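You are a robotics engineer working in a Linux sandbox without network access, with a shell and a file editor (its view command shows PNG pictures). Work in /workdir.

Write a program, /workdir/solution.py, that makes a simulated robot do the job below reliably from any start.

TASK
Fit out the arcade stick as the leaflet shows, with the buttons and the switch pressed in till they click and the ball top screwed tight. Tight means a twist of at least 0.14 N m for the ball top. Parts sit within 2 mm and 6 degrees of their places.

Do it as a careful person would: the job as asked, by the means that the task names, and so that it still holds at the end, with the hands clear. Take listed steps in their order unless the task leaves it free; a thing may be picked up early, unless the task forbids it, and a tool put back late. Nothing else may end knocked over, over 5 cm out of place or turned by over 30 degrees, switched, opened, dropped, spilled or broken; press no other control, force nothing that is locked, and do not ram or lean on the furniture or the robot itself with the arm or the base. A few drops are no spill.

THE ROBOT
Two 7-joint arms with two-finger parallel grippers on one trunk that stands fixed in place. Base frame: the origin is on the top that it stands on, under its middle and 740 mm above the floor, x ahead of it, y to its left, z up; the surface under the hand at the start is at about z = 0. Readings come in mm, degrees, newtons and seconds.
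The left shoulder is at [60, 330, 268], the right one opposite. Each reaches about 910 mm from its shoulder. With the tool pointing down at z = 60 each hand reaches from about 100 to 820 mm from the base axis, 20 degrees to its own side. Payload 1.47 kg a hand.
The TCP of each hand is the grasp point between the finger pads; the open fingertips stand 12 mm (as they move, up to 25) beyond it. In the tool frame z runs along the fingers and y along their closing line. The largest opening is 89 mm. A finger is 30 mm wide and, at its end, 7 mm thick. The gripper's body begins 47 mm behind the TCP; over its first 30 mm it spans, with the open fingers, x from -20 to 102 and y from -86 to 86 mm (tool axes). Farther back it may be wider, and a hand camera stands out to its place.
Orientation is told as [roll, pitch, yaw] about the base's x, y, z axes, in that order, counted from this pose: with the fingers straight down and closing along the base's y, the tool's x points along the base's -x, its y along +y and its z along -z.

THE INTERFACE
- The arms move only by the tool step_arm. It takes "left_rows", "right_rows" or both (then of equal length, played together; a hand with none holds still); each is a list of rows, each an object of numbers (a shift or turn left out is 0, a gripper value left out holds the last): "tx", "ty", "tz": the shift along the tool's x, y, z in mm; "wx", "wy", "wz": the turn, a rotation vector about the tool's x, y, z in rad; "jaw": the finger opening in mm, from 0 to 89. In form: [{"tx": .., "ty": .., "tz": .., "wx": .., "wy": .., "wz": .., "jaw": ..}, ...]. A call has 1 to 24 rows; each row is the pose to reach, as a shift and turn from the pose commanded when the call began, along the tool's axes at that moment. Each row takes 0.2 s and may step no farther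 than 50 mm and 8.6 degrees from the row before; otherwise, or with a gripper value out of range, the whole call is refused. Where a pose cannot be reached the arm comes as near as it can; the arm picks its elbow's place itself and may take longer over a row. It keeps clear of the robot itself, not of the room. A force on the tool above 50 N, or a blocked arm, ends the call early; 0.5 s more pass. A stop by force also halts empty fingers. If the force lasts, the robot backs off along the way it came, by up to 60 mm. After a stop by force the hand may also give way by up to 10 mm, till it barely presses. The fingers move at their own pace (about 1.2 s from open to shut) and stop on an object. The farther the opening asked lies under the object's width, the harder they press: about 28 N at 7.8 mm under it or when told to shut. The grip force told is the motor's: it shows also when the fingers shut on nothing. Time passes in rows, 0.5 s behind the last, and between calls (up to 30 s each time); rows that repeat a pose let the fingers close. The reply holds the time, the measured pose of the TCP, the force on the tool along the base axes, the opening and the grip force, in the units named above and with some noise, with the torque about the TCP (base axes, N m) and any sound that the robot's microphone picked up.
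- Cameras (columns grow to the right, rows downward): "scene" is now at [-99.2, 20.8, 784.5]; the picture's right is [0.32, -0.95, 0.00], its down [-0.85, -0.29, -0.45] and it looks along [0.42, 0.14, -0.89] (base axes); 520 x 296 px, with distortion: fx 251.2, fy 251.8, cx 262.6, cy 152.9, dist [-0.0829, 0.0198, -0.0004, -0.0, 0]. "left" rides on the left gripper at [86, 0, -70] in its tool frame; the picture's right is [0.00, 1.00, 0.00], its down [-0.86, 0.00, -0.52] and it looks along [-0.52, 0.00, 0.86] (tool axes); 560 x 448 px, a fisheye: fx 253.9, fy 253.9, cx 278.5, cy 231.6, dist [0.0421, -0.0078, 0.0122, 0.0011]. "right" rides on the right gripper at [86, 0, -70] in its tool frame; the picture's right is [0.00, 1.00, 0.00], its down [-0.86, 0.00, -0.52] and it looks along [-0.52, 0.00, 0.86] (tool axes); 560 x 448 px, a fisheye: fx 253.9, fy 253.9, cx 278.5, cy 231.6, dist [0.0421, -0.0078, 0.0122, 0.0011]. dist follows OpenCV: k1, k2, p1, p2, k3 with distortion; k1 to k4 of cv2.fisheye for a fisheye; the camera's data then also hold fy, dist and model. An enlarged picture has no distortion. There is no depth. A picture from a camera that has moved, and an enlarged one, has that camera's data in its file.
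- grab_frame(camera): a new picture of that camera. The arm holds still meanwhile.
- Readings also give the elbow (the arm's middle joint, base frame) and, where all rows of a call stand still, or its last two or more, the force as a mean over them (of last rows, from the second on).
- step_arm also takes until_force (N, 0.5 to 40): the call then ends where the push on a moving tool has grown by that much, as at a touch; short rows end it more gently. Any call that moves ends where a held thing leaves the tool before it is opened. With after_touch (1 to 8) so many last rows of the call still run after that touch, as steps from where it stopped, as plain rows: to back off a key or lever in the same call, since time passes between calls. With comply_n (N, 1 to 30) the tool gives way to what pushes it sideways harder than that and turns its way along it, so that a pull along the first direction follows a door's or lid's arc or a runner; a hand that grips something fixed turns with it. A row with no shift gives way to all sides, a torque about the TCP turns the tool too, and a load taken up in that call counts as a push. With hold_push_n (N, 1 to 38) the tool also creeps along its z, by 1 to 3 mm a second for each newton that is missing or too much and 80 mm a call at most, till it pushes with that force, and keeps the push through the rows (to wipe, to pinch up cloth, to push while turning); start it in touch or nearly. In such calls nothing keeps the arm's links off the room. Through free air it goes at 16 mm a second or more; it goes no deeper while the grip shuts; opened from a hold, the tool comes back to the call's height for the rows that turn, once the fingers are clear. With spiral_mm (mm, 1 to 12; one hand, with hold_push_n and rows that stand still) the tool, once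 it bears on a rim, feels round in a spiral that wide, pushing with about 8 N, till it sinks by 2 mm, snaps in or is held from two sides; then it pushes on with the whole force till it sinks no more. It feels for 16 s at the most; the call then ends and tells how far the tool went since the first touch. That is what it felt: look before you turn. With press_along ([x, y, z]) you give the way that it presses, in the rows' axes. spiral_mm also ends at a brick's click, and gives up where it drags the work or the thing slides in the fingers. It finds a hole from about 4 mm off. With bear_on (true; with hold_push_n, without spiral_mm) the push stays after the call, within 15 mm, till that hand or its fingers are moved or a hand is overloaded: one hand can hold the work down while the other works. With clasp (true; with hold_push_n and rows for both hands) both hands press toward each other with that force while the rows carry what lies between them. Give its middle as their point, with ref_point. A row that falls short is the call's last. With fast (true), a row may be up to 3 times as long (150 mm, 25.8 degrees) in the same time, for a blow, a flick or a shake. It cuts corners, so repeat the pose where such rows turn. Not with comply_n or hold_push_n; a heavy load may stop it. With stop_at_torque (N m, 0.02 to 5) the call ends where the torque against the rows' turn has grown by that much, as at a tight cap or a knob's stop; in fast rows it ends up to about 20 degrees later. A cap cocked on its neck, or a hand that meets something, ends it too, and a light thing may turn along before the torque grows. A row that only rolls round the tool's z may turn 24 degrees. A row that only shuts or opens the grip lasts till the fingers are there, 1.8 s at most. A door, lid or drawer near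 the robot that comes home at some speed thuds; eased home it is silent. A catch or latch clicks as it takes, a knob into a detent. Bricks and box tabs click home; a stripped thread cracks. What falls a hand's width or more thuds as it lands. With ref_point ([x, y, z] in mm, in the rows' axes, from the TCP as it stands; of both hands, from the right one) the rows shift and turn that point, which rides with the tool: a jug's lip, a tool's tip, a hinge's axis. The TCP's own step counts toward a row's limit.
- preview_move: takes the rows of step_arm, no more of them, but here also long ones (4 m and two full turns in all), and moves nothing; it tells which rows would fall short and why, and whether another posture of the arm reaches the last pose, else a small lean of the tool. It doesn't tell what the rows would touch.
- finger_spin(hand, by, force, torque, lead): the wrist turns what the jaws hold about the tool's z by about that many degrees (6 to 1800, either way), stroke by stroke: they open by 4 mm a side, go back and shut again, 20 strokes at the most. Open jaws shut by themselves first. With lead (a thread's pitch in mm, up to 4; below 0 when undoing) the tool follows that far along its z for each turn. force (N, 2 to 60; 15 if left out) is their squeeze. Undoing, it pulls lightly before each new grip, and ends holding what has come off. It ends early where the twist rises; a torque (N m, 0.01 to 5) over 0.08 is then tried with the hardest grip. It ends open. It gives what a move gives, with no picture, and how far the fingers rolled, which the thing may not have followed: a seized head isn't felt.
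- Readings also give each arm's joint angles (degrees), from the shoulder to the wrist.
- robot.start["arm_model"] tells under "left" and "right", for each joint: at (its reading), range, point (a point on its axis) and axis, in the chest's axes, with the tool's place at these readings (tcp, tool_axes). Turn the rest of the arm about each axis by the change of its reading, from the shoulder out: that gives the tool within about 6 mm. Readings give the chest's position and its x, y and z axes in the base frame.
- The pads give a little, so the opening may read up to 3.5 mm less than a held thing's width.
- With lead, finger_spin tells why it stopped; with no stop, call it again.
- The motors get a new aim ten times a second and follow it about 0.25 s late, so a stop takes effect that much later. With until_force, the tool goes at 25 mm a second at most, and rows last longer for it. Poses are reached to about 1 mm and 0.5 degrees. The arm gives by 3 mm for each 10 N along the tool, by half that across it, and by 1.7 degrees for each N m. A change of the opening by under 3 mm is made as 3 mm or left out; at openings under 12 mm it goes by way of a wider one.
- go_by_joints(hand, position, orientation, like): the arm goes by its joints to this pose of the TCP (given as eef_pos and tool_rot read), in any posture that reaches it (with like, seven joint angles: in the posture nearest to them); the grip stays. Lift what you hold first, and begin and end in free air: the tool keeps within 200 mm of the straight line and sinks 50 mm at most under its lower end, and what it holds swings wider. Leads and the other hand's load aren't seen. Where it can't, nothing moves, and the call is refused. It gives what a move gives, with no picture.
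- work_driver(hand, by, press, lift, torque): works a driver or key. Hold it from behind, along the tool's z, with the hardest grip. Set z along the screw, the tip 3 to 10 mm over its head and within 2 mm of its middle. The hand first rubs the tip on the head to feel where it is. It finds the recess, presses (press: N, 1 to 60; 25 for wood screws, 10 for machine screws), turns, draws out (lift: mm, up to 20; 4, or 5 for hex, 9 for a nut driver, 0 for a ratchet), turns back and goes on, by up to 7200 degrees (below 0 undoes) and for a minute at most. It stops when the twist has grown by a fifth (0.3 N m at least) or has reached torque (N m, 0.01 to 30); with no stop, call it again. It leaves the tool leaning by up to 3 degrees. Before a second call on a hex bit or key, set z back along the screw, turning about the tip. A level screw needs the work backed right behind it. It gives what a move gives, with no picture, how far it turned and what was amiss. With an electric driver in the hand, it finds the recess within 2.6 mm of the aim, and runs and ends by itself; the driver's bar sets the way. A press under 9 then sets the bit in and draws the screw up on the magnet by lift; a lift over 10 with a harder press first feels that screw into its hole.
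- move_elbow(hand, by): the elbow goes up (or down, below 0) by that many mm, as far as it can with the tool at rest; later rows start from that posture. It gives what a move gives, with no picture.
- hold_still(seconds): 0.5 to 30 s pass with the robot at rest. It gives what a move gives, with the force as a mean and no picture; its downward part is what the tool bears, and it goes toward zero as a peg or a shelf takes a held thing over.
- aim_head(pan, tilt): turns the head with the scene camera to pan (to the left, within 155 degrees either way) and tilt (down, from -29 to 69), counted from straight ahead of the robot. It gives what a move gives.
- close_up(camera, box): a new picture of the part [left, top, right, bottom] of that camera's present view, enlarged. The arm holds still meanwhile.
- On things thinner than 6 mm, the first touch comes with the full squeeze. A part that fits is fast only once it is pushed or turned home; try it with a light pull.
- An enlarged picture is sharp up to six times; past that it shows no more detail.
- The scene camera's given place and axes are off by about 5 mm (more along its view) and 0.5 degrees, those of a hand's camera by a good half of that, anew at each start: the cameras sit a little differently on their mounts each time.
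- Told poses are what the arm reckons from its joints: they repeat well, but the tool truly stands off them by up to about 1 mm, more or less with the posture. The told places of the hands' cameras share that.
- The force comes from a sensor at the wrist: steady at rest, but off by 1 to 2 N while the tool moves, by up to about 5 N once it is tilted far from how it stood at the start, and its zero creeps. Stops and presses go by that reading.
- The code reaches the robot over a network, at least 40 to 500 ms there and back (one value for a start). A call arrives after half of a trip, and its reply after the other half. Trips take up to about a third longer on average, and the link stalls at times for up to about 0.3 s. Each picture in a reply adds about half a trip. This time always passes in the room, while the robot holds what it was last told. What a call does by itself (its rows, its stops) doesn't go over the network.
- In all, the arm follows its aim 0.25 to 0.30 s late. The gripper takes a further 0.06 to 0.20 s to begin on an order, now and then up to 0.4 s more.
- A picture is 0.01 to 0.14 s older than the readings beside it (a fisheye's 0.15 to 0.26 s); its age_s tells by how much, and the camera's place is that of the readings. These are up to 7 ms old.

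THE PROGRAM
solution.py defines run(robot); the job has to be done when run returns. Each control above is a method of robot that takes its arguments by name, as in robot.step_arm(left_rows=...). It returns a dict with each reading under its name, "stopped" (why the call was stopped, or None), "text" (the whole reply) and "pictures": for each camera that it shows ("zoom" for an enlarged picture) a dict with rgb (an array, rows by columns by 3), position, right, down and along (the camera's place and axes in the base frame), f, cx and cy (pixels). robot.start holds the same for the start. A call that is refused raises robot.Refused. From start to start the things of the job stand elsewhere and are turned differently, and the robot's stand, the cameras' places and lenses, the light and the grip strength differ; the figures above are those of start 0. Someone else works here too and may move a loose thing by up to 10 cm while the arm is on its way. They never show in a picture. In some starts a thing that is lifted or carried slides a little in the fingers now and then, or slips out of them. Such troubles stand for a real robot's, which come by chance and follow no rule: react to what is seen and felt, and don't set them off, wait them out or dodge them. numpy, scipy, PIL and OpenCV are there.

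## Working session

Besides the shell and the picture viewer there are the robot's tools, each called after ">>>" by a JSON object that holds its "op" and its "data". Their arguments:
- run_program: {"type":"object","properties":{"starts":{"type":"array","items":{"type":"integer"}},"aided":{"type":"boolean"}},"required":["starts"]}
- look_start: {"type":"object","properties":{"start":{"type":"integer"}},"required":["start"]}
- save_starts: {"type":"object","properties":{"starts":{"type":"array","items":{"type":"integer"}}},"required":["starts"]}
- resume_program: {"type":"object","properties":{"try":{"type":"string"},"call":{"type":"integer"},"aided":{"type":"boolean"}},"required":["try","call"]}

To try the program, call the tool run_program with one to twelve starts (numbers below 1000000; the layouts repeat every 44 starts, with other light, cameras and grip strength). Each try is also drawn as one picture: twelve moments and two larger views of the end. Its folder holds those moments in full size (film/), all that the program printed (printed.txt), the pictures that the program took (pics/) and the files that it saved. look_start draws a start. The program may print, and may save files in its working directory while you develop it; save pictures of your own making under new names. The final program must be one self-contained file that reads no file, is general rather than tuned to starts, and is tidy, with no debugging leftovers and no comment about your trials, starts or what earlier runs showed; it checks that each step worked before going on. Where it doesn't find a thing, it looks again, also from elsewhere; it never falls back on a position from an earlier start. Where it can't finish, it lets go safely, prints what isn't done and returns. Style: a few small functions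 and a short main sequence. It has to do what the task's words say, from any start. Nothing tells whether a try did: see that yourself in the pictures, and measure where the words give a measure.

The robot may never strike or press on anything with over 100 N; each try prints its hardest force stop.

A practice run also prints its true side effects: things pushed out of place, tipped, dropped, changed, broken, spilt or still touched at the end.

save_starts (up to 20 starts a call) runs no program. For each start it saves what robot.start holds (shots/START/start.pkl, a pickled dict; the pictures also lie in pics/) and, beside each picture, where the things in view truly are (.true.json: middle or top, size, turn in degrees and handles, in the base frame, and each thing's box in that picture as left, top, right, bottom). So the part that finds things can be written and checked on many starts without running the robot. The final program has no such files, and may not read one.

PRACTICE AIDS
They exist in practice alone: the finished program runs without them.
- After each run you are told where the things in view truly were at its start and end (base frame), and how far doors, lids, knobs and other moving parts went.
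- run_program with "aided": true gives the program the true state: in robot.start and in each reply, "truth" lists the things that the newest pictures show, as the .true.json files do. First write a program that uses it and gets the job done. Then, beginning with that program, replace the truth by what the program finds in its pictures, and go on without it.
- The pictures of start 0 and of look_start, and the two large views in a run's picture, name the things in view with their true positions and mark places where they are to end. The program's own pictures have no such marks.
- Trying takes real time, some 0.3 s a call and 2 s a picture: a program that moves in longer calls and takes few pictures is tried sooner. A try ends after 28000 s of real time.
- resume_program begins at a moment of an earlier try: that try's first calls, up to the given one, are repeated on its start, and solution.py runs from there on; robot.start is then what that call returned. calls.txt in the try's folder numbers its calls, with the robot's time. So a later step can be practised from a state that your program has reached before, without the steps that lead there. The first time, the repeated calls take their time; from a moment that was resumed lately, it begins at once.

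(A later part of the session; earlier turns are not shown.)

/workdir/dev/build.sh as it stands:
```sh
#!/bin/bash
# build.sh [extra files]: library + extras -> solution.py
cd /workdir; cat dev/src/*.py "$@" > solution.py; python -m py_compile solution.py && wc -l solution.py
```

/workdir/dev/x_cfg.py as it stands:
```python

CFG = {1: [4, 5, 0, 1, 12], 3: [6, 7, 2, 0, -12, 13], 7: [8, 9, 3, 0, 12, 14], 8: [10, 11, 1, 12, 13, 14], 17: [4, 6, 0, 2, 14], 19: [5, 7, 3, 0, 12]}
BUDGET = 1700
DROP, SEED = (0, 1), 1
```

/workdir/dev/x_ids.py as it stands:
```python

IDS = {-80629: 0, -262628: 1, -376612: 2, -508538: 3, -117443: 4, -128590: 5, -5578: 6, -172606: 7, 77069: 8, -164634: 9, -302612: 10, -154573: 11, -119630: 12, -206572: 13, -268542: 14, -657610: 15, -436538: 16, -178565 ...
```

```bash
cd /workdir && cat dev/src/30_bench.py dev/src/40_route.py dev/src/50_find.py
```

```text
# ---------------------------------------------------------------- the bench

CELL, CORNER = 2, np.array([-160, -760])
CELLS = np.moveaxis(np.mgrid[CORNER[0]:800:CELL, CORNER[1]:800:CELL, 0:1], 0, -1)[:, :, 0].astype(np.float32)
MARGINS = (0, 4, 10, 22)
THING = 38


def disc(radius):
    return cv2.getStructuringElement(cv2.MORPH_ELLIPSE, (2 * round(radius / CELL) + 1,) * 2)


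def within(point, radius):
    """The cells that lie this near a point."""
    return norm(CELLS[..., :2] - point[:2], axis=2) < radius


def grown(mask, radius):
    return (cv2.dilate if radius > 0 else cv2.erode)(np.uint8(mask), disc(abs(radius))) > 0


def opened(mask, radius):
    """The mask without its patches that are narrower than a disc."""
    return grown(grown(mask, -radius), radius)


class Bench:
    """A plan of the table made from several wide pictures: each cell's colour and how high things stand on it."""

    def __init__(self, views, case, hands):
        self.case, on_case = case, case.covers(CELLS)
        self.cells = CELLS + np.multiply.outer(11 + PANEL * on_case, (0, 0, 1))
        votes = sum(self.poll(view) for view in views)
        self.shares = dict(zip(COLOURS, votes / (votes.sum(axis=0) + 0.2)))
        taken = (self.shares["table"] + 0.5 * self.shares["tray"] < 0.22) & ~case.covers(CELLS, 6)
        self.large = opened(grown(grown(taken, 4), -4), 32)
        coloured = sum(self.shares[colour] for colour in COLOURS[4:]) > 0.4
        self.things = (opened(taken, 4) & ~grown(self.large, 14) | grown(self.large, -12)
                       | grown(opened(coloured & ~case.covers(CELLS, 14), 2), 2))
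        tray = opened(self.shares["tray"] > self.shares["table"], 6)
        rims = grown(tray, 2) & ~grown(tray, -2) | self.large
        self.fixed = np.max([4 * tray, 8 * rims, self.tall_things()], axis=0)
        mast = 150 * within((0, 0), 52) + 450 * (CELLS[..., 0] < 0) * (abs(CELLS[..., 1]) < 35)
        self.robot = np.float32(mast + sum(260 * within(hand.shoulder, 60) for hand in hands))
        self.update()

    def tall_things(self):
        """The heights of the leaflets that lean behind the case, and of the wall."""
        x = CELLS[..., 0]
        leaflets = self.large & (x > self.case.pose[0, 3] + 150)
        depth = x - np.maximum.accumulate(np.where(leaflets, CORNER[0], x))
        wall = x > x[opened(self.shares["table"] > 0.5, 20)].max()
        return np.maximum(leaflets * np.minimum(2.8 * depth + 11, 275), 1000 * wall)

    def update(self):
        """Works the heights out anew."""
        room = np.float32(np.max([self.fixed, THING * self.things, PANEL * self.case.covers(CELLS)], axis=0))
        for place in self.case.filled():
            room[within(place, 17)] = PANEL + 8
        room[within(moved(self.case.pose, (*SHAFT, 0)), 8)] = SHAFT_TOP
        self.heights = np.maximum(room, self.robot)
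        self.swollen = np.array([cv2.dilate(room, disc(4)), cv2.erode(self.heights, disc(4)),
                                 *(cv2.dilate(self.heights, disc(margin)) for margin in MARGINS)])

    def poll(self, view):
        """What one picture says of each cell's colour, weighted by how squarely it looks at it."""
        rays = view.pose[:3, 3] - self.cells
        hidden = self.case.covers(self.cells + rays * (PANEL - self.cells[..., 2:]) / rays[..., 2:])
        pixels = view.pixels(self.cells).astype(np.float32)
        weight = sample(view.in_sight, pixels) * np.clip(2.5 * rays[..., 2] / norm(rays, axis=2) - 1, 0, 1)
        weight[hidden & (self.cells[..., 2] < PANEL)] = 0
        labels = cv2.remap(np.uint8(view.labels), pixels, None, cv2.INTER_NEAREST)
        return np.equal.outer(range(len(COLOURS)), labels) * np.float32(weight)

    def spots(self, colour, radius):
        """Places where a patch of about this colour and radius lies, the likeliest first."""
        def patches(share):
            inner, ring = disc(radius), disc(radius + 14) - np.pad(disc(radius + 6), 4)
            return cv2.filter2D(share, -1, inner / inner.sum()) - cv2.filter2D(share, -1, ring / ring.sum())

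        score, on_panel = patches(self.shares[colour]), self.case.covers(CELLS, -8)
        doubtful = grown(self.large, -6) | (self.fixed > 20)
        if colour == "black":
            score = np.where(on_panel, score, patches(np.maximum(self.shares[colour], self.case.covers(CELLS))))
            doubtful |= self.case.covers(CELLS, 16) & ~self.case.covers(CELLS, -14)
        peaks = (score == cv2.dilate(score, disc(radius + 4))) & (score > 0.15) & ~grown(self.robot > 0, 10)
        score += np.where(doubtful, -0.6, on_panel * np.minimum(2 * score - 0.3, 0.6))
        score -= np.maximum(norm(CELLS[..., :2] - self.case.pose[:2, 3], axis=2) - 420, 0) / 400
        spots = []
        for spot in self.cells[peaks][np.argsort(-score[peaks])] - (0, 0, 9):
            if all(norm(other - spot) > 14 for other in spots + self.case.filled(or_open=colour == "black")):
                spots.append(spot)
        return spots

    def forget(self, point, radius):
        """Takes a part off the plan."""
        self.things = opened(self.things & ~within(point, radius + 19), 2)
        for share in self.shares.values():
            share[within(point, radius + 8)] = 0
        self.update()

    def block(self, point):
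        """Notes a thing that the pictures did not show."""
        self.things |= within(point, 30)
        self.update()

    def intrusion(self, points):
        """How deep the points reach into the room's things; then into these or the robot, for each of the MARGINS."""
        rows, columns = np.clip((points[:, :2] - CORNER) / CELL + 0.5, 0, np.subtract(CELLS.shape[:2], 1)).astype(int).T
        return np.maximum(self.swollen[:, rows, columns] - points[:, 2], 0).max(axis=1)


# ---------------------------------------------------------------- finding the way

FREE_AIR = 155


def raised(pose, height=FREE_AIR):
    return shift(z=max(0, height - pose[2, 3])) @ pose


def crowding(bench, points, gently=False):
    """A cost for how near these points come to things; infinite where they would hit or, unless moved gently, graze."""
    core, *depths = bench.intrusion(points)[1:]
    if (core if gently else depths[1]) > 7:
        return np.inf
    return 30 * min(depths[1], 7) + np.dot(np.greater(depths, (7, 7, 4, 4)), (1000, 1000, 25, 10))


def blindness(bench, tool, point):
    """A cost for what stands between the hand's camera and a point."""
    ray = moved(tool, CAMERA) - point
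    return min(5 * bench.intrusion(point + np.outer(np.linspace(30, 130, 20), ray / norm(ray)) - (0, 0, 10))[3], 200)


def reaches(hand, bench, pose):
    """Whether the arm can take this pose, and come down to it from free air."""
    joints = hand.solve(pose)
    return joints is not None and not bench.intrusion(hand.forearm(joints))[0] and hand.solve(raised(pose)) is not None


def leg_is_clear(hand, bench, start, end):
    cloud = np.vstack([gripper(round(hand["grip_width"])), hand.load])
    for joints in np.linspace(start, end, int(np.abs(np.subtract(end, start)).max() / 4) + 2)[1:-1]:
        if bench.intrusion(np.vstack([moved(hand.forward(joints)[0], cloud) - (0, 0, 8), hand.forearm(joints)]))[0]:
            return False
    return True


def rise(hand, height=FREE_AIR):
    for _ in range(2):
        if hand.pose[2, 3] < height - 5:
            hand.move(raised(hand.pose, height))


def travel(hand, bench, goal=None):
    """Lifts the tool and takes it by the lowest clear way to above the goal; with no goal, parks the arm."""
    def above(pose, height):
        out = pose[:2, 3] - hand.shoulder[:2]
        inward = out * (np.clip(norm(out), 300, 800 - 0.6 * height) / norm(out) - 1)
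        return hand.solve(shift(*inward) @ raised(pose, height))

    rise(hand)
    start, goal = hand.pose, None if goal is None else raised(goal)
    ends = [[start]] if goal is None else [[goal], [start], [start, goal]]
    detours = ([above(pose, height) for pose in poses] for height in (230, 360) for poses in ends)
    for route in itertools.chain([[]], detours, [[hand.solve(hand.outward(20, 350, 400))]]):
        stops = [hand["joint angles"], *route, PARKED if goal is None else hand.solve(goal)]
        if all(stop is not None for stop in stops) and all(leg_is_clear(hand, bench, *leg) for leg in zip(stops, stops[1:])):
            try:
                for joints in route:
                    hand.swing(joints)
                return hand.swing(stops[-1], goal)
            except NoWay:
                continue
    raise NoWay("there is no clear way")


class Job:
    """The hands, and what they have seen of the case and the bench."""

    def __init__(self, robot):
        self.robot, self.hands = robot, [Hand(robot, "right"), Hand(robot, "left")]
        self.case, self.bench, self.looks = Case(), None, []

    def other(self, hand):
        return self.hands[hand is self.hands[0]]

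    def park(self, hand):
        if not hand.parked:
            travel(hand, self.bench) if self.bench else hand.swing(PARKED)

    def bring(self, hand, goal):
        """Takes a hand to above a goal, with the other one out of its way."""
        self.park(self.other(hand))
        travel(hand, self.bench, goal)

    def first_reached(self, choices):
        """Brings a hand to above the cheapest of the choices (cost, hand, pose, ...) that it can get to."""
        choices = sorted((choice for choice in choices if choice[0] < np.inf), key=lambda choice: choice[0])
        for choice in itertools.islice((choice for choice in choices if reaches(choice[1], self.bench, choice[2])), 8):
            try:
                self.bring(*choice[1:3])
                return choice[1:]
            except NoWay:
                continue
        raise NoWay("no hand gets there")


# ---------------------------------------------------------------- looking for things

SURVEY = [(-45, 400), (-5, 430), (25, 400), (45, 560), (55, 380), (80, 300)]


def calibrate(hand, case):
    """Finds how the hand's camera truly sits, from pictures of the panel all round."""
    out = moved(case.pose, (-20, -50, 0))[:2] - hand.shoulder[:2]
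    above = hand.outward(-hand.side * np.degrees(np.arctan2(out[1], out[0])), np.clip(norm(out), 300, 600), 340)
    hand.go(above)
    views = []
    for yaw in (-135, -45, 45, 135):
        hand.go(shift(z=-150) @ above @ turn(z=yaw))
        views.append(hand.look())
    hand.go(above)
    case.find(views)
    case.pose, _ = fit(case, views, case.pose, [5, 5, 0, 0, 0, 2, 3, 3, 4, 0.4, 0.4, 0.4], [10, 5, 2, 1])


def survey(job):
    """Looks the whole table over with both hands, and draws up its plan."""
    views = []
    for hand in job.hands:
        job.park(job.other(hand))
        if job.bench:
            job.bring(hand, hand.outward(*SURVEY[0], 340))
        for bearing, radius in SURVEY:
            hand.go(hand.outward(bearing, radius, 340))
            views.append(hand.look())
        if hand.gains is None:
            hand.gains = white_balance(views[-len(SURVEY):])
            job.case.find(views)
            calibrate(hand, job.case)
    if job.bench:
        job.case.find(views)
    job.bench = Bench(views, job.case, job.hands)


def alike(rays, ray):
    """A cost for looking along a ray from much the same side as before."""
    return sum(100 * max(0, old[:2] @ ray[:2] / norm(old[:2]) / norm(ray[:2])) ** 2 for old in rays)


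def viewpoints(job, point):
    """Poses from which a hand sees a point aslant and from a new side, as (cost, hand, pose)."""
    seen_from = [ray for spot, ray in job.looks if norm(spot - point) < 25]
    for yaw, back, height in itertools.product(range(0, 360, 30), (20, 70, 120), (FREE_AIR, 230, 320)):
        pose = shift(*point[:2]) @ turn(z=yaw) @ shift(-back, 0, max(height, point[2] + 130)) @ DOWN
        cost = crowding(job.bench, moved(pose, gripper(OPEN))) + blindness(job.bench, pose, point)
        cost += height / 2 + abs(back - 70) / 2 + alike(seen_from, moved(pose, CAMERA) - point)
        for hand in job.hands:
            yield cost + hand.strain(pose), hand, pose


def hiding(case, part, spot):
    """What to leave out of a close-up of a spot: the panel if it lies beside the case, else what is fitted in the part's colour."""
    if spot[2] < PANEL - 5:
        return [moved(case.pose, box(np.linspace(-95, 95, 20), np.linspace(-145, 145, 30), [PANEL]))]
    return [moved(case.pose, (*place, PANEL)) + (lathe((11, 0)) if place == SHAFT else lathe((16, 0), (12, 8)))
            for _, colour, place in LEAFLET if colour == part.colour and (place == SHAFT or place not in case.openings)]


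def inspect(job, part, spot, least_merit):
    """A close-up of a spot and the part's pose in it, from more sides where in doubt; None if it is not there."""
    rivals = [Part(shape, colour, None) for shape, colour, _ in LEAFLET if colour == part.colour and shape is not part.shape]
    for count in range(3):
        hand, _ = job.first_reached(viewpoints(job, spot))
        hand.jaw(OPEN)
        view = hand.look(spot + (0, 0, 12), 40, hiding(job.case, part, spot))
        job.looks.append((spot, view.pose[:3, 3] - spot))
        pose, merit = part.recognise(view, spot + (0, 0, 10 * (part.shape is WASHER)))
        if merit < 0.4 or rivals and rivals[0].recognise(view, spot)[1] > max(merit, 0.7):
            return None
        if merit > least_merit - 0.04 * count:
            return view, pose
        spot = np.r_[moved(pose, part.middle)[:2], spot[2]]
    return None


def find(job, part):
    """Looks where the part was last seen or else at the likely spots, then over the whole table anew."""
    for again, least_merit in enumerate((0.75, 0.72, 0.65)):
        if again:
            survey(job)
        spots = job.bench.spots(part.colour, part.shape.patch)[:5] if part.last_seen is None else [part.last_seen]
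        if again and part.shape is SWITCH:
            spots += job.bench.spots("black", part.shape.patch)[:5]  # upside down, it shows little else
        for spot in spots:
            try:
                found = inspect(job, part, spot, least_merit)
            except NoWay:
                continue
            if found:
                part.last_seen = np.r_[moved(found[1], part.middle)[:2], spot[2]]
                job.bench.forget(part.last_seen, part.shape.patch)
                return found
        part.last_seen = None
    raise Lost("it is nowhere to be seen")
```

```bash
cd /workdir && cat dev/src/60_move.py dev/src/70_fit.py
```

```text
# ---------------------------------------------------------------- picking up and setting down
# A hold is the tool's pose in the part's frame.

SLANTS = [0, *(side * slant for slant in (15, 30, 35, 45, 60, 75, 90, 105, 125, 150) for side in (1, -1)), 180]
SPARE = 12


def width_of(part, hold):
    return np.ptp(part.points @ hold[:3, 1])


def clearance(part, hold, way):
    """How far the gripper stays above the part's lowest point, with the part turned this way."""
    cloud = gripper(round(width_of(part, hold)))
    return moved(way @ hold, cloud)[:, 2].min() - moved(way, part.points)[:, 2].min()


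def resting_ways(part, hold, least_clearance=1):
    """The ways to set the part down from a hold, the most upright first; from the steepest it topples onto its side."""
    tilts = [min(tilt, 115) for tilt in [0, *part.shape.lying]]
    yaw = -np.degrees(np.arctan2(hold[1, 2], hold[0, 2]))
    ways = (turn(y=tilt) @ turn(z=90 * round(yaw / 90) if part.shape is SWITCH else yaw) for tilt in tilts)
    return (way for way in ways if clearance(part, hold, way) > least_clearance or part.shape is WASHER)


def is_in_line(part, hold):
    """Whether the part can go to its place from this hold."""
    return tilt_of(hold) > {"ball": 176, "washer": 120}.get(part.shape.name, 166)


def holds(part):
    """The ways to hold a part, as (cost, hold); it costs most to have to set it down again."""
    pad_points = [(0, 6), (4, 5)] if part.shape is BALL else [(0, 3.5), (6, 3.5), (9, 2.6), (11.5, 3)]
    pad_points += [(5.5, -0.5)] * (part.shape is SWITCH)
    spins = [turn(z=yaw) for yaw in part.yaws]
    for slant, (aside, inset) in itertools.product(SLANTS, {(side * x, z) for x, z in pad_points for side in (1, -1)}):
        hold = shift(z=part.shape.waist) @ turn(y=slant) @ DOWN
        hold = hold @ shift(aside, 0, inset - fingertip(width_of(part, hold)))
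        way = next(resting_ways(part, hold), None)
        if way is not None and (inset > 0 or slant != 0):
            cost = 400 * (slant != 0) + 5 * tilt_of(way) + abs(aside) * (30 if part.shape is BALL and not slant else 4)
            yield from ((cost, spin @ hold) for spin in spins)
    if part.shape.lying and part.shape is not BALL:
        for spin, roll, aside in itertools.product(range(0, 360, 15), (90, -90), (0, 7, -7)):
            endwise = shift(*part.middle) @ turn(z=spin) @ turn(y=90) @ DOWN @ turn(z=roll)
            yield 950 + 4 * abs(aside), endwise @ shift(aside, 0, 3 - fingertip(27))


def holds_as_it_lies(part, pose):
    """Those of the holds that the surface under the part allows. Off its post, only a pad's corner reaches the washer."""
    if part.shape is WASHER:
        slant, aside = (0, 0) if 8 < pose[2, 3] < 25 or pose[2, 3] > PANEL + 15 else (38, 12)
        hold = shift(z=1) @ turn(y=slant) @ DOWN @ shift(aside, 0, 3.5 - fingertip(38))
        return [(0, turn(z=yaw) @ hold) for yaw in part.yaws]
    return [(cost + 180 - tilt_of(pose @ hold), hold) for cost, hold in holds(part)
            if tilt_of(pose @ hold) > 117 and abs((pose @ hold)[2, 1]) < 0.4 and clearance(part, hold, pose) > 1]


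def guises(part, pose):
    """The poses by which a part can be taken, as (cost, pose): the sleeve's ends are alike, and the ball is round."""
    yield 0, pose
    if part.shape is SLEEVE:
        yield 0, pose @ shift(z=31) @ turn(y=180)
    if part.shape is BALL and tilt_of(pose) > 5:
        yield 1500, shift(*moved(pose, part.middle) - part.middle)


def grips(job, part, seen):
    """The ways to take a part as it lies, as (cost, hand, the tool's pose, the part's pose)."""
    place = moved(job.case.pose, (*part.place, 0))
    for base, pose in guises(part, seen):
        for cost, hold in holds_as_it_lies(part, pose):
            tool = pose @ hold
            cost += crowding(job.bench, moved(tool, gripper(round(width_of(part, hold)) + SPARE)), gently=True)
            cost += blindness(job.bench, shift(z=45) @ tool, moved(pose, part.middle)) / 2
            cost += alike([job.looks[-1][1]], tool[:3, 0]) / 4
            cost += sum(150 for bad in part.bad_grips if norm(moved(bad, PROBE) - moved(tool, PROBE), axis=1).max() < 25)
            for hand in job.hands:
                far = not 200 < norm((place - hand.shoulder)[:2]) < 680
                yield base + cost + hand.strain(tool) + 400 * (far and is_in_line(part, hold)), hand, tool, pose


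PROBE = np.array([(40, 0, 20), (-40, 0, 20), (0, 0, -40)])


def check_grip(hand):
    if abs(hand["grip_width"] + 1 - width_of(hand.part, hand.hold)) > 4:
        raise Trouble("it is not in the fingers")


def pick_up(job, part):
    """Finds the part, takes it and lifts it; gives the hand that holds it."""
    first, pose = find(job, part)
    hand, tool, pose = job.first_reached(grips(job, part, part.squared(part.with_bore(first, pose))))
    hold = inv(pose) @ tool
    width = width_of(part, hold)
    part.bad_grips.append(tool)
    hand.jaw(width + SPARE)
    if not hand.move(shift(z=45) @ tool, until_force=10):
        raise Trouble("the hand does not get there")
    second = hand.look(moved(pose, part.middle), 40, hiding(job.case, part, part.last_seen))
    seen = part.confirm(first, second, pose) if second.shows(second.pixels(moved(pose, part.middle))).all() else pose
    if tilt_of(seen) < 5:
        seen = part.squared(seen)
    hand.move(shift(z=20) @ seen @ hold, until_force=8)
    if part.shape is WASHER:
        hand.move(shift(z=3) @ seen @ hold, until_force=6)
        if not hand.move(seen @ hold, stride=0.7, until_force=2):
            hand.move(shift(z=1) @ hand.pose)
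    else:
        hand.move(seen @ hold, until_force=6)
    if norm((hand.pose - seen @ hold)[:3, 3]) > (8 if part.shape is WASHER else 3):
        raise Trouble("the fingers do not get round it")
    hand.jaw(max(width - SPARE, 0))
    hand.part, hand.hold = part, inv(part.with_bore(second, seen)) @ hand.pose
    hand.hold = hand.hold @ shift(y=(hand.load[:, 1].min() + hand.load[:, 1].max()) / 2)
    check_grip(hand)
    rise(hand)
    check_grip(hand)
    part.bad_grips.pop()
    return hand


def look_at_load(hand):
    """Measures how the part has slid or turned in the fingers, taking the simplest change that fits."""
    check_grip(hand)
    part, expected = hand.part, hand.pose @ inv(hand.hold)
    view = hand.look(moved(expected, part.middle), 32)
    fits = [part.refine([view], shift(z=-slide) @ expected, spread, hand.pose) for spread in SLIPS for slide in (0, 3, 6)]
    best = max(share for _, share in fits)
    if best > 0.4:
        hand.hold = inv(next(pose for pose, share in fits if share > 0.72 * best)) @ hand.pose


def show_ball(job, hand):
    """Holds the ball out for the other hand's camera, to see which way its bore points."""
    def facing(arm, aside, height):
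        return shift(330, arm.side * aside, height) @ turn(z=90 * arm.side) @ turn(y=85) @ DOWN

    ball, looker = hand.part, job.other(hand)
    job.bring(hand, facing(hand, 60, 380))
    travel(looker, job.bench, facing(looker, 90, 330))
    looker.jaw(OPEN)
    check_grip(hand)
    expected = hand.pose @ inv(hand.hold)
    view = looker.look(moved(expected, ball.middle), 36)
    pose, _ = ball.refine([view], ball.match(view, ball.mask(view), expected)[1])
    turned = ball.with_bore(view, pose)
    if turned is pose:
        raise Trouble("its bore is not to be seen")
    if turned[:3, 2] @ pose[:3, 2] < np.cos(np.radians(5)):
        hand.hold = inv(turned) @ pose @ hand.hold


def let_go(hand):
    hand.jaw(width_of(hand.part, hand.hold) + SPARE)
    hand.part = None


def free_spots(job, part, way):
    """Level places with room round them, as (cost, point)."""
    room = CELL * cv2.distanceTransform(np.uint8(job.bench.heights == 0), cv2.DIST_L2, 3)
    for spot, free in zip(CELLS[::12, ::12].reshape(-1, 3), room[::12, ::12].ravel()):
        if free > 30 and spot[0] > 130 and abs(spot[1]) < 480:
            yield 2 * max(0, 70 - free) + norm(spot[:2] - job.case.pose[:2, 3]) / 3, spot
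    if part.shape is SWITCH or tilt_of(way) < 5 and part.colour != "white" and part.shape.name not in ("ball", "washer"):
        yield from ((180, spot) for spot in moved(job.case.pose, [(-55, 45, PANEL), (50, 50, PANEL)]))


def landings(job, hand):
    """The ways to set the held part down, as (cost, hand, the tool's pose, the part's pose, the next grip)."""
    part = hand.part
    place = moved(job.case.pose, (*part.place, 0))
    fitter = min(job.hands, key=lambda hand: abs(norm((place - hand.shoulder)[:2]) - 420))
    cloud = gripper(round(width_of(part, hand.hold)) + SPARE)
    for way in itertools.islice(resting_ways(part, hand.hold, -2), 2):
        way = shift(*-moved(way, part.middle)[:2], -moved(way, part.points)[:, 2].min()) @ way
        _, next_hold = min(holds_as_it_lies(part, way), key=lambda entry: entry[0] + 30 * (way @ entry[1])[2, 0] ** 3)
        for base, spot in free_spots(job, part, way):
            distances = [norm((spot - arm.shoulder)[:2]) for arm in (hand, fitter)]
            if min(distances) < 230 or max(distances) > 660 or norm((spot - part.last_seen)[:2]) < 50:
                continue
            for yaw in range(0, 360, 30):
                pose = shift(*spot) @ turn(z=yaw) @ way
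                tool, retake = pose @ hand.hold, pose @ next_hold
                cost = base + 5 * tilt_of(way) + crowding(job.bench, moved(tool, cloud)) + hand.strain(tool)
                if tilt_of(way) > 10:
                    cost += min(2 * crowding(job.bench, moved(retake, cloud)), 500)
                yield cost + fitter.strain(retake), hand, tool, pose, retake


def best_landings(job, hand):
    """The cheapest landings, of those from which the part can be taken again."""
    choices = sorted(landings(job, hand), key=lambda choice: choice[0])
    sound = (choice[:4] for choice in choices[:1500]
             if any(reaches(arm, job.bench, choice[4]) for arm in job.hands) and reaches(hand, job.bench, choice[2]))
    return itertools.islice(sound, 8)


def set_down(job, hand):
    """Puts the held part on a free spot, as upright as the hold allows."""
    part = hand.part
    part.offered_by = None
    for _ in range(3):
        _, tool, pose = job.first_reached(best_landings(job, hand))
        check_grip(hand)
        if hand.move(shift(z=6) @ tool, until_force=5):
            hand.move(shift(z=-8) @ tool, stride=1, until_force=2.5)
        if hand.pose[2, 3] < tool[2, 3] + 10:
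            let_go(hand)
            part.last_seen = np.r_[moved(pose, part.middle)[:2], moved(pose, part.points)[:, 2].min()]
            return rise(hand)
        job.bench.block(pose[:3, 3])
    raise Trouble("there is no room to set it down")


# ---------------------------------------------------------------- fitting the parts

LEAFLET = [(SWITCH, "purple", SLOT),
           *((SMALL, colour, hole) for colour, hole in zip(("white", "orange", "white"), SMALL_HOLES)),
           *((LARGE, colour, hole) for colour, hole in zip(("blue", "red", "yellow", "green"), FAR_HOLES)),
           *((LARGE, colour, hole) for colour, hole in zip(("yellow", "green", "blue", "red"), NEAR_HOLES)),
           (SLEEVE, "black", SHAFT), (WASHER, "black", SHAFT), (BALL, "red", SHAFT)]
SEATS = {"sleeve": 52.5, "washer": PANEL, "ball": 84.4}
FIRST_TURN = range(20, 201, 20)
TIGHT = 0.2  # N m


def mouth(job, part, yaw=0):
    """The part's pose as it begins to go into its hole or onto the shaft."""
    return job.case.pose @ shift(*part.place, SHAFT_TOP if part.place == SHAFT else PANEL) @ turn(z=yaw)


def approaches(job, hand):
    """The ways to offer the held part to its place, as (cost, hand, the tool's pose, the part's yaw)."""
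    for yaw in range(0, 360, 180 if hand.part.shape is SWITCH else 15):
        tool = mouth(job, hand.part, yaw) @ hand.hold
        if hand.part.shape is BALL and any(hand.solve(tool @ turn(z=angle)) is None for angle in FIRST_TURN):
            continue
        outward = tool[:2, 0] @ (tool - job.case.pose)[:2, 3]
        yield crowding(job.bench, moved(tool, gripper(50)) + (0, 0, 5)) + hand.strain(tool) - outward / 8, hand, tool, yaw


def feed(hand, goal):
    """Lowers the held part to a goal, feeling round for the way where it catches."""
    for _ in range(3):
        hand.move(goal, stride=3, until_force=5)
        if hand.pose[2, 3] < goal[2, 3] + 2:
            return
        hand.step([{}] * 3, hold_push_n=8, spiral_mm=4)
        goal = shift(z=goal[2, 3] - hand.pose[2, 3]) @ hand.pose
    raise Trouble("it does not go in")


def put_in_hole(hand, tool):
    tips = moved(tool, gripper(round(hand["grip_width"])))[:, 2].min() - PANEL
    feed(hand, shift(z=(3 if hand.part.shape is SWITCH else 9.5) - tips) @ tool)
    let_go(hand)


def put_on_sleeve(hand, tool):
    feed(hand, shift(z=-38) @ tool)
    let_go(hand)


def put_on_washer(hand, tool):
    """Slides the washer round on the sleeve's rim till it drops over it; lightly, or it would tip in the fingers."""
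    lightly = dict(hold_push_n=2, comply_n=3, press_along=(-tool[2, :3]).tolist())
    for phase in range(8):
        hand.move(shift(z=-5) @ tool, until_force=5)
        if not hand.move(shift(z=-14) @ tool, stride=0.7, until_force=2):
            spiral = [(r * np.cos(9 * r + phase), r * np.sin(9 * r + phase), 0) for r in np.sqrt(np.arange(24) / 5)]
            hand.step(rows_of(spiral @ tool[:3, :3] * (1 + phase / 14)), **lightly)
            hand.step([{}] * 4, **lightly)
        if hand.pose[2, 3] < tool[2, 3] - 12.5:
            hand.move(shift(z=tool[2, 3] - 30 - hand.pose[2, 3]) @ hand.pose, stride=2, until_force=4)
            return let_go(hand)
    raise Trouble("it does not go over the sleeve")


def put_on_ball(hand, tool):
    """Starts the ball on its thread, and tries it with a light pull."""
    hand.move(shift(z=-6) @ tool, stride=1, until_force=3)
    hand.step([{}] * 3, hold_push_n=6, spiral_mm=2)
    hand.step([{"wz": np.radians(angle)} for angle in FIRST_TURN], hold_push_n=5)
    start = hand.pose
    hand.move(shift(z=8) @ start, stride=0.7, until_force=9)
    if hand.pose[2, 3] > start[2, 3] + 3:
        raise Trouble("its thread does not take")
    let_go(hand)


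def put_in_place(job, hand):
    """Takes the held part over its place, measures both anew, and puts it in or on."""
    part = hand.part
    _, _, yaw = job.first_reached(approaches(job, hand))
    if job.case.follow(hand.look()) > 5:
        job.bench.update()
        _, _, yaw = job.first_reached(approaches(job, hand))
        job.case.follow(hand.look())
    look_at_load(hand)
    if not is_in_line(part, hand.hold):
        raise Trouble("it has turned in the fingers")
    tool = mouth(job, part, yaw) @ hand.hold
    hand.clicked = False
    hand.move(shift(z=30) @ tool)
    if not hand.move(shift(z=6) @ tool, until_force=8):
        raise Trouble("the way to its place is not free")
    check_grip(hand)
    part.offered_by = hand
    part.last_seen = np.r_[mouth(job, part)[:2, 3], PANEL]
    {"sleeve": put_on_sleeve, "washer": put_on_washer, "ball": put_on_ball}.get(part.shape.name, put_in_hole)(hand, tool)


def touch_down(hand, point, opening):
    """Feels for the top of a part with the fingertips; gives how far over the point it lies."""
    x, y, _ = hand.pose[:3, 0]
    touch = shift(*point) @ turn(z=np.degrees(np.arctan2(-y, -x))) @ shift(z=fingertip(opening)) @ DOWN
    hand.move(shift(z=max(20, hand.pose[2, 3] - touch[2, 3] + 12)) @ touch)
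    hand.jaw(opening)
    hand.move(shift(z=-4) @ touch, stride=3, until_force=4)
    return hand.pose[2, 3] - touch[2, 3]


def height_over_seat(job, hand, part):
    """Looks how far above its seat on the shaft a part is."""
    rise(hand)
    hand.jaw(OPEN)
    seat = job.case.pose @ shift(*SHAFT, SEATS[part.shape.name])
    view = hand.look(moved(seat, part.middle), 36)
    fits = (part.refine([view], shift(z=height) @ seat, SLIPS[0], hand.pose) for height in (0, 3, 6))
    pose, share = max(fits, key=lambda result: result[1])
    if share < 0.3:
        raise Trouble("it is not on the shaft")
    return pose[2, 3] - seat[2, 3]


def press_home(job, hand, part):
    """Presses a button or the switch till it clicks."""
    if not -3 < touch_down(hand, moved(mouth(job, part), (0, 0, 8)), 0) < 5:
        raise Trouble("it does not sit in its opening")
    for force in (18, 25, 33):
        if not hand.clicked:
            hand.step([{}] * 6, hold_push_n=force)
    if not hand.clicked:
        raise Trouble("it does not click in")


def screw_tight(job, hand, part):
    """Turns the ball on its thread till it is tight."""
    height = height_over_seat(job, hand, part)
    x, y, _ = hand.pose[:3, 0]
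    centre = job.case.pose @ shift(*SHAFT, SEATS["ball"] + height + BALL.waist)
    hand.move(shift(*centre[:3, 3]) @ turn(z=np.degrees(np.arctan2(-y, -x))) @ shift(z=18) @ DOWN, until_force=8)
    for _ in range(8):
        stopped = hand.note(hand.robot.finger_spin(hand=hand.name, by=1800, force=25, torque=TIGHT, lead=1))
        if stopped:
            break
    if "torque" not in str(stopped):
        raise Trouble("it does not get tight")


def fasten(job, part):
    """Makes a part that was put in its place fast there, and checks that it is."""
    hand, part.offered_by = part.offered_by, None
    if part.place != SHAFT:
        press_home(job, hand, part)
    else:
        if part.shape is BALL:
            screw_tight(job, hand, part)
        if part.shape is WASHER:
            touch_down(hand, (*mouth(job, part)[:2, 3], PANEL + 2), 22)
        if height_over_seat(job, hand, part) > 3:
            raise Trouble("it is not all the way down")
    rise(hand)
    job.case.openings.pop(part.place, None)
    job.bench.update()


def bring_to_place(job, part):
    """Picks the part up and puts it in its place; from a hold that does not allow this, sets it down more upright."""
    hand = pick_up(job, part)
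    if part.shape is BALL and is_in_line(part, hand.hold):
        show_ball(job, hand)
    if is_in_line(part, hand.hold):
        put_in_place(job, hand)
    else:
        set_down(job, hand)


def recover(job):
    """Puts down what the hands still hold, and lifts them clear; what slipped is sought right below."""
    for hand in job.hands:
        try:
            if hand.part:
                check_grip(hand)
                set_down(job, hand)
        except Trouble:
            part, hand.part = hand.part, None
            below = hand.pose[:3, 3] * (1, 1, 0)
            part.last_seen = below + (0, 0, PANEL * job.case.covers(below))
            part.offered_by = hand if norm(below[:2] - mouth(job, part)[:2, 3]) < 15 else None
            if hand["grip_width"] > width_of(part, hand.hold) - SPARE + 3:
                hand.move(shift(z=-hand.pose[2, 3]) @ hand.pose, until_force=3)
                hand.jaw(hand["grip_width"] + SPARE)
        rise(hand)


def fit_part(job, part):
    for _ in range(16):
        try:
            if not part.offered_by:
                bring_to_place(job, part)
            if part.offered_by:
                return fasten(job, part)
        except (Trouble, job.robot.Refused) as trouble:
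            print(f"{part}: {trouble}")
            recover(job)
    raise Trouble("it has failed too often")


def run(robot):
    job, parts = Job(robot), [Part(*entry) for entry in LEAFLET]
    try:
        survey(job)
        while parts:
            fit_part(job, parts[0])
            parts.pop(0)
        for hand in job.hands:
            rise(hand, 200)
            job.park(hand)
        print("The stick is fitted out.")
    except (Trouble, Lost, robot.Refused) as trouble:
        print(f"Stopped, as {trouble}. Not done: {', '.join(map(str, parts))}")
```

```bash
cd /workdir && cp -r dev/src /tmp/src_2000 && cat dev/x_dbg.py dev/x_drop.py && dev/build.sh dev/x_ids.py dev/x_cfg.py dev/x_dbg.py dev/x_drop.py
```

```text
import pickle, time, traceback
LOG, LINES, POSES = [], [], []
np.set_printoptions(precision=1, suppress=True, linewidth=170)
def say(*a): LINES.append(' '.join(map(str, a)))
def wrap(owner, name, after=None, before=None):
    space = owner if isinstance(owner, dict) else None
    f = space[name] if space else getattr(owner, name)
    def g(*a, **k):
        if before: before(*a, **k)
        try: r = f(*a, **k)
        except Trouble as e:
            if not hasattr(e, 'said'): e.said = say('  !', JOB[0].hands[0].robot.n, name, str(e)[:160])
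            raise
        if after: after(r, *a, **k)
        return r
    if space: space[name] = g
    else: setattr(owner, name, g)
def mark(p, pose, tag): POSES.append((len(LOG)-1, p.shape.name, p.colour, pose, tag))
def err(robot, p, pose):
    m = moved(pose, p.middle); c = [t for t in robot.truth if 'centre' in t]
    if not c: return ''
    t = min(c, key=lambda t: norm(m-t['centre'])); return f"{m-t['centre']} tilt {t.get('tilt', 0)}"
def pp(T): return f'{T[:3,3]} t{tilt_of(T):.1f}'
class Spy:
    def __init__(s, robot): s.r, s.start, s.Refused, s.n, s.truth = robot, robot.start, robot.Refused, 0, []
    def __getattr__(s, name):
        def call(**k):
            s.n += 1
            if s.n > BUDGET: raise KeyboardInterrupt
            r = getattr(s.r, name)(**k)
            s.truth = r.get('truth') or s.truth
            if name in ('step_arm', 'finger_spin', 'go_by_joints'):
                h = k.get('hand') or ('left' if 'left_rows' in k else 'right')
                o = {a: b for a, b in k.items() if a not in ('left_rows', 'right_rows', 'hand', 'position', 'orientation', 'like')}
                if o or r['stopped'] or r.get('heard'):
                    say('   ', s.n, name[:4], o, np.array(r[h+'_eef_pos']), 'F', np.array(r[h+'_contact_force']), 'w', r[h+'_grip_width'], (r['stopped'] or '')[:60], r.get('heard') or '')
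                if name == 'finger_spin': say('     ', r['text'].split('head pan')[-1].replace('\n', ' ')[:400])
                if 'like' in k and np.abs(np.subtract(k['like'], r[h+'_joint angles'])).max() > 20: say('    posture', s.n, np.array(k['like']), r[h+'_joint angles'])
            return r
        return call
G = globals()
def _look(v, h, *a, **k):
    LOG.append((('call', h.robot.n), h.name, v.picture, h.pose, h['grip_width'], dict(mount=h.mount, gains=h.gains, hold=h.hold if h.part else None, part=str(CUR[0]), truth=h.robot.truth, case=JOB[0].case.pose, open=list(JOB[0].case.openings))))
CUR, JOB = [None], [None]
wrap(Hand, 'look', _look)
wrap(Job, '__init__', lambda r, j, *a: JOB.__setitem__(0, j))
_swing, DROPS, RNG = Hand.swing, {}, [None]
def swing(h, joints, pose=None):
    j0 = np.array(h['joint angles'])
    if h.part and DROP[0] and len(DROPS.setdefault(id(h.part), [])) < DROP[1] and RNG[0].random() < DROP[0]:
        DROPS[id(h.part)].append(1)
        try: _swing(h, j0+(joints-j0)*RNG[0].uniform(0.2, 1))
        except NoWay: pass
        say('  ! DROP', h.robot.n, h.pose[:3,3])
        h.step([{'jaw': h['grip_width']+14, 'tx': RNG[0].uniform(-9, 9)}]*2); h.step([{'jaw': max(0, h['grip_width']-26)}]*2)
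        raise Trouble('it slipped out of the fingers')
    try: return _swing(h, joints, pose)
    except Trouble as e:
        say('  ~ swing', h.robot.n, h.name, str(e)[:15], np.round(j0), '->', np.round(joints), h.forward(joints)[0][:3,3]); raise
Hand.swing = swing
wrap(G, 'fit_part', before=lambda j, p: (CUR.__setitem__(0, p), say(f'== {p} call {j.hands[0].robot.n} t={max(h.reading["t"] for h in j.hands):.0f}')))
wrap(G, 'survey', lambda r, j: say('survey', j.hands[0].robot.n, pp(j.case.pose)))
wrap(G, 'inspect', lambda r, j, p, s, m: say('  inspect', j.hands[0].robot.n, s, r and r[0].hand.name+' '+pp(r[1])))
wrap(Part, 'recognise', lambda r, p, *a: (say('   merit', p, f'{r[1]:.2f}'), mark(p, r[0], 'rec %.2f' % r[1])))
wrap(Part, 'confirm', lambda r, p, a, b, q: (say('  confirm', b.hand.robot.n, pp(r), 'moved', (r-q)[:3,3], 'err', err(b.hand.robot, p, r)), mark(p, r, 'conf')))
wrap(G, 'pick_up', lambda h, j, p: setattr(p, 'picks', getattr(p, 'picks', 0)+1) or say('  picked', h.robot.n, h.name, 'hold', pp(h.hold), 'lean %.0f' % (180-tilt_of(h.pose)), 'w', h['grip_width']))
_before = [None]
wrap(G, 'look_at_load', lambda r, h: (say('  load', h.robot.n, 'foot moved', (inv(h.hold)-inv(_before[0]))[:3,3], 'turn', spin_of(inv(h.hold)@_before[0]), 'err', err(h.robot, h.part, h.pose@inv(h.hold))), mark(h.part, h.pose@inv(h.hold), 'load')), lambda h: _before.__setitem__(0, h.hold))
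wrap(Case, 'follow', lambda r, c, v: say('  case', c.pose[:2,3], f'{spin_of(c.pose)[2]:.2f} moved {r:.1f}'))
for _n in ('set_down', 'bring_to_place', 'fasten'): wrap(G, _n)
SHARES = []
wrap(Part, 'refine', lambda r, *a: SHARES.append(r))
wrap(G, 'height_over_seat', lambda r, j, h, p: (say('  seat', h.robot.n, '%.1f' % r, 'shares', ['%.2f' % s for _, s in SHARES[-3:]]), mark(p, max(SHARES[-3:], key=lambda e: e[1])[0], 'seat')))
wrap(G, 'show_ball', lambda r, j, h: say('  shown', h.robot.n, pp(h.hold)))
wrap(Part, 'with_bore', lambda r, p, v, q: p.shape is BALL and (say('  bore', None if r is q else '%.1f off' % np.degrees(np.arccos(min(1, r[:3,2]@q[:3,2]))), 'tilt %.0f' % tilt_of(r), err(v.hand.robot, p, r)), mark(p, r, 'bore')))
wrap(G, 'touch_down', lambda r, *a: say('  touch %.1f' % r))
wrap(Hand, 'move', lambda r, h, pose, *a, **k: r or h.reading['stopped'] or say('  ! short', h.robot.n, h.name, pose[:3,3], h.pose[:3,3]))
_run, T0 = run, time.time()
def finish(robot, t0):
    say('calls', robot.n, 'cpu %.0f' % (time.process_time()-t0), 'wall %.0f' % (time.time()-T0))
    open('log.txt', 'w').write('\n'.join(LINES)+'\n')
    pickle.dump((LOG, dict(robot.start), POSES), open('views.pkl', 'wb'))
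def run(robot):
    robot, t0 = Spy(robot), time.process_time()
    n = IDS.get(round(robot.start['left_eef_pos'][0])+1000*round(robot.start['right_eef_pos'][1]))
    RNG[0] = np.random.default_rng(int(robot.start['pictures']['left']['rgb'].sum())+SEED)
    if n in CFG:
        fp = G['fit_part']; keys = [(LEAFLET[i][0].name, LEAFLET[i][2]) for i in CFG[n]]
        G['fit_part'] = lambda j, p: fp(j, p) if (p.shape.name, p.place) in keys else True
    if DROP[0]:
        fp2 = G['fit_part']
        def fit2(j, p):
            try: fp2(j, p)
            except (Trouble, Lost) as e: say('  ! GAVE UP', robot.n, e)
        G['fit_part'] = fit2
        G['print'] = lambda *a: None if ':' in str(a[0])[:28] and 'Traceback' not in str(a[0]) else __import__('builtins').print(*a)
    try: _run(robot)
    except KeyboardInterrupt: print('budget')
    except Exception: print(traceback.format_exc()[-1500:])
    finish(robot, t0)

def awkward(job, rng):
    b = job.bench; kind = rng.choice(['wall', 'panel', 'part', 'leaflet', 'mast', 'rim'], p=[.3, .2, .15, .1, .1, .15])
    case = job.case.covers(CELLS)
    mask = {'wall': grown(case, 30) & ~grown(case, 14), 'panel': grown(case, -15), 'part': grown(b.things, 20) & ~grown(b.things, 10) & ~case,
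            'leaflet': grown(b.fixed > 20, 45) & ~grown(b.fixed > 20, 25), 'mast': within((0, 0), 110) & ~within((0, 0), 85) & (CELLS[..., 0] > 50), 'rim': b.fixed == 8}[kind]
    P = CELLS[mask & (abs(CELLS[..., 1]-job.case.pose[1, 3]) < 330) & (CELLS[..., 0] > 50) & (CELLS[..., 0] < 600)]
    return kind, P[rng.integers(len(P))]
def run(robot):
    robot, t0 = Spy(robot), time.process_time()
    n = IDS.get(round(robot.start['left_eef_pos'][0])+1000*round(robot.start['right_eef_pos'][1]))
    rng = RNG[0] = np.random.default_rng(n+100*SEED); job = Job(robot); show = __import__('builtins').print; G['print'] = lambda *a: None
    real = G['put_in_place']; left = [0]; kinds = []
    def put(job, hand):
        if left[0] == 0: return real(job, hand)
        left[0] -= 1
        for _ in range(9):
            kind, p = awkward(job, rng); z = 112 + 35*(kind in ('panel', 'wall'))
            poses = [shift(*p[:2], z) @ turn(z=y) @ DOWN for y in range(0, 360, 30)]
            try: _, T = job.first_reached((crowding(job.bench, moved(T, gripper(50)))+hand.strain(T), hand, T) for T in poses); break
            except NoWay: continue
        else: return real(job, hand)
        hand.move(T @ turn(*rng.uniform(-14, 14, 2)), until_force=8); say(f'== drop {kind} {hand.part} call {robot.n} ', p); kinds.append((kind, robot.n))
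        hand.step([{'jaw': hand['grip_width']+14, 'tx': rng.uniform(-9, 9)}]*2); hand.step([{'jaw': max(0, hand['grip_width']-26)}]*2)
        raise Again
    class Again(Exception): pass
    G['put_in_place'] = put
    try:
        survey(job)
        for i in CFG[n]:
            part = Part(*LEAFLET[abs(i)]); left[0] = 2 * (i >= 0); kinds.clear(); res = 'ok'
            while True:
                try: fit_part(job, part); break
                except Again: recover(job)
                except (Trouble, Lost) as e: res = f'FAIL {e}'; say('  ! GAVE UP', robot.n, e); break
            show(part, kinds, robot.n, res)
    except KeyboardInterrupt: show('budget')
    except Exception: show(traceback.format_exc()[-1500:])
    finish(robot, t0)
1582 solution.py
```

>>> {"op": "run_program", "data": {"starts": [3,8,17], "aided": true}}

```text
start 3: the program ran to its end; ended at 2802 s after 1700 calls; force stops 0; side effects: none; picture: runs/033_start3/film.png
truly, at the start (base frame, mm): shaft sleeve middle [246.0, 167.0, 20.0], turned 11.0 degrees; dust washer middle [308.0, 128.0, 13.0], turned 90.0 degrees; large arcade button middle [366.0, -438.0, 14.0], turned 46.0 degrees; large arcade button middle [128.0, -54.0, 14.0], turned -58.0 degrees; large arcade button middle [488.0, -255.0, 14.0], turned 117.0 degrees; large arcade button middle [54.0, 169.0, 14.0], turned 34.0 degrees; large arcade button middle [474.0, -82.0, 14.0], turned 89.0 degrees; large arcade button middle [177.0, -154.0, 14.0], turned 41.0 degrees; large arcade button middle [158.0, 7.0, 14.0], turned -143.0 degrees; large arcade button middle [270.0, -420.0, 14.0], turned 140.0 degrees; small arcade button middle [516.0, -424.0, 14.0], turned -76.0 degrees; small arcade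 button middle [142.0, 139.0, 14.0], turned -150.0 degrees; small arcade button middle [431.0, -372.0, 18.0], turned 40.0 degrees; rocker switch middle [292.0, -334.0, 12.0], turned 78.0 degrees; ball top middle [504.0, 198.0, 17.0], turned 110.0 degrees; leaflet middle [624.0, -73.0, 133.0], turned -89.0 degrees
truly, at the end (base frame, mm): shaft sleeve middle [327.0, 8.0, 68.0], turned 141.0 degrees; dust washer middle [292.0, 116.0, 14.0], turned 92.0 degrees; large arcade button middle [128.0, -54.0, 14.0], turned -58.0 degrees; large arcade button middle [133.0, -200.0, 14.0], turned -103.0 degrees; large arcade button middle [54.0, 169.0, 14.0], turned 34.0 degrees; large arcade button middle [360.0, -161.0, 50.0], turned -155.0 degrees; large arcade button middle [354.0, -200.0, 50.0], turned 102.0 degrees; large arcade button middle [158.0, 7.0, 14.0], turned -143.0 degrees; large arcade button middle [270.0, -420.0, 14.0], turned 140.0 degrees; small arcade button middle [408.0, -142.0, 50.0], turned 175.0 degrees; small arcade button middle [431.0, -372.0, 18.0], turned 40.0 degrees; rocker switch middle [405.0, 32.0, 51.0], turned -90.0 degrees; ball top middle [504.0, 198.0, 17.0], turned 110.0 degrees; kitting tray middle [323.0, 161.0, 9.0], turned -91.0 degrees; arcade stick case middle [339.0, -81.0, 46.0], turned -90.0 degrees; right grip cover middle [276.0, 349.0, 14.0], turned -90.0 degrees
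the yellow large button [(np.str_('panel'), 90), (np.str_('wall'), 172)] 318 ok
the green large button [(np.str_('panel'), 342), (np.str_('panel'), 360)] 554 ok
the orange small button [(np.str_('wall'), 613), (np.str_('wall'), 708)] 825 ok
the purple switch [(np.str_('wall'), 880), (np.str_('panel'), 1092)] 1352 ok
the black sleeve [] 1378 ok
budget

start 8: the program ran to its end; ended at 2944 s after 1700 calls; force stops 0; side effects: stick button on the floor; picture: runs/033_start8/film.png
truly, at the start (base frame, mm): shaft sleeve middle [240.0, 550.0, 16.0], turned -132.0 degrees; dust washer middle [324.0, 434.0, 13.0], turned 90.0 degrees; large arcade button middle [413.0, -149.0, 14.0], turned -45.0 degrees; large arcade button middle [306.0, 571.0, 14.0], turned 60.0 degrees; large arcade button middle [135.0, -28.0, 14.0], turned 139.0 degrees; large arcade button middle [519.0, 521.0, 14.0], turned -19.0 degrees; large arcade button middle [214.0, -7.0, 14.0], turned -83.0 degrees; large arcade button middle [188.0, 266.0, 14.0], turned 161.0 degrees; large arcade button middle [507.0, 610.0, 14.0], turned -69.0 degrees; large arcade button middle [476.0, 9.0, 18.0], turned 165.0 degrees; small arcade button middle [419.0, -2.0, 18.0], turned 142.0 degrees; small arcade button middle [469.0, 369.0, 14.0], turned 62.0 degrees; small arcade button middle [365.0, -15.0, 18.0], turned 26.0 degrees; rocker switch middle [92.0, 154.0, 8.0], turned 8.0 degrees; ball top middle [136.0, 512.0, 17.0], turned -111.0 degrees; purple thumb cap middle [263.0, 732.0, 13.0], turned -90.0 degrees
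truly, at the end (base frame, mm): shaft sleeve middle [326.0, 307.0, 68.0], turned 94.0 degrees; dust washer middle [327.0, 403.0, 5.0], turned 97.0 degrees; large arcade button middle [306.0, 571.0, 14.0], turned 60.0 degrees; large arcade button middle [135.0, -28.0, 14.0], turned 139.0 degrees; large arcade button middle [519.0, 521.0, 14.0], turned -19.0 degrees; large arcade button middle [214.0, -7.0, 14.0], turned -83.0 degrees; large arcade button middle [187.0, 267.0, 14.0], turned 162.0 degrees; large arcade button middle [318.0, 139.0, 50.0], turned 140.0 degrees; large arcade button middle [312.0, 100.0, 50.0], turned -72.0 degrees; small arcade button middle [359.0, 139.0, 46.0], turned -20.0 degrees; small arcade button middle [473.0, 370.0, 14.0], turned 61.0 degrees; small arcade button middle [407.0, 196.0, 50.0], turned 20.0 degrees; rocker switch middle [92.0, 154.0, 8.0], turned 8.0 degrees; ball top middle [177.0, 56.0, 17.0], turned -59.0 degrees; kitting tray middle [377.0, -21.0, 4.0], turned -92.0 degrees; arcade stick case middle [338.0, 219.0, 46.0], turned -90.0 degrees
the blue large button [(np.str_('rim'), 90), (np.str_('wall'), 156)] 315 ok
the red large button [(np.str_('wall'), 330), (np.str_('mast'), 547)] 612 ok
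the white small button [(np.str_('panel'), 627), (np.str_('wall'), 701)] 853 ok
the black sleeve [(np.str_('rim'), 871), (np.str_('panel'), 955)] 1058 ok
the black washer [] 1509 FAIL it is nowhere to be seen
budget

start 17: the program ran to its end; ended at 3366 s after 1700 calls; force stops 0; side effects: none; picture: runs/033_start17/film.png
truly, at the start (base frame, mm): shaft sleeve middle [197.0, 329.0, 23.0], turned 77.0 degrees; dust washer middle [224.0, 234.0, 13.0], turned 90.0 degrees; large arcade button middle [189.0, -315.0, 14.0], turned -3.0 degrees; large arcade button middle [80.0, 43.0, 14.0], turned -138.0 degrees; large arcade button middle [205.0, -370.0, 14.0], turned 109.0 degrees; large arcade button middle [511.0, 277.0, 14.0], turned -35.0 degrees; large arcade button middle [359.0, -342.0, 14.0], turned -155.0 degrees; large arcade button middle [-18.0, -214.0, 14.0], turned 22.0 degrees; large arcade button middle [102.0, 160.0, 14.0], turned -15.0 degrees; large arcade button middle [374.0, -28.0, 14.0], turned 51.0 degrees; small arcade button middle [102.0, -162.0, 14.0], turned 73.0 degrees; small arcade button middle [3.0, 227.0, 14.0], turned -89.0 degrees; small arcade button middle [372.0, -91.0, 14.0], turned -65.0 degrees; rocker switch middle [100.0, -93.0, 8.0], turned 128.0 degrees; ball top middle [43.0, 148.0, 17.0], turned 4.0 degrees; leaflet middle [535.0, -10.0, 133.0], turned -90.0 degrees
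truly, at the end (base frame, mm): shaft sleeve middle [197.0, 329.0, 23.0], turned 77.0 degrees; dust washer middle [224.0, 234.0, 13.0], turned 90.0 degrees; large arcade button middle [246.0, 18.0, 50.0], turned -107.0 degrees; large arcade button middle [79.0, 41.0, 14.0], turned -138.0 degrees; large arcade button middle [205.0, -370.0, 14.0], turned 109.0 degrees; large arcade button middle [511.0, 277.0, 14.0], turned -35.0 degrees; large arcade button middle [260.0, -60.0, 50.0], turned 65.0 degrees; large arcade button middle [-18.0, -214.0, 14.0], turned 22.0 degrees; large arcade button middle [160.0, -159.0, 20.0], turned 1.0 degrees; large arcade button middle [374.0, -28.0, 14.0], turned 51.0 degrees; small arcade button middle [102.0, -162.0, 14.0], turned 73.0 degrees; small arcade button middle [308.0, -42.0, 50.0], turned -93.0 degrees; small arcade button middle [372.0, -91.0, 14.0], turned -65.0 degrees; rocker switch middle [306.0, 132.0, 51.0], turned 90.0 degrees; ball top middle [488.0, -239.0, 17.0], turned -162.0 degrees; white faceplate middle [309.0, 508.0, 15.0], turned -90.0 degrees
the blue large button [(np.str_('panel'), 94), (np.str_('wall'), 112)] 367 ok
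the yellow large button [(np.str_('wall'), 387), (np.str_('panel'), 476)] 509 ok
the purple switch [(np.str_('wall'), 626), (np.str_('wall'), 783)] 914 ok
the orange small button [(np.str_('panel'), 1043), (np.str_('mast'), 1087)] 1242 ok
budget
```

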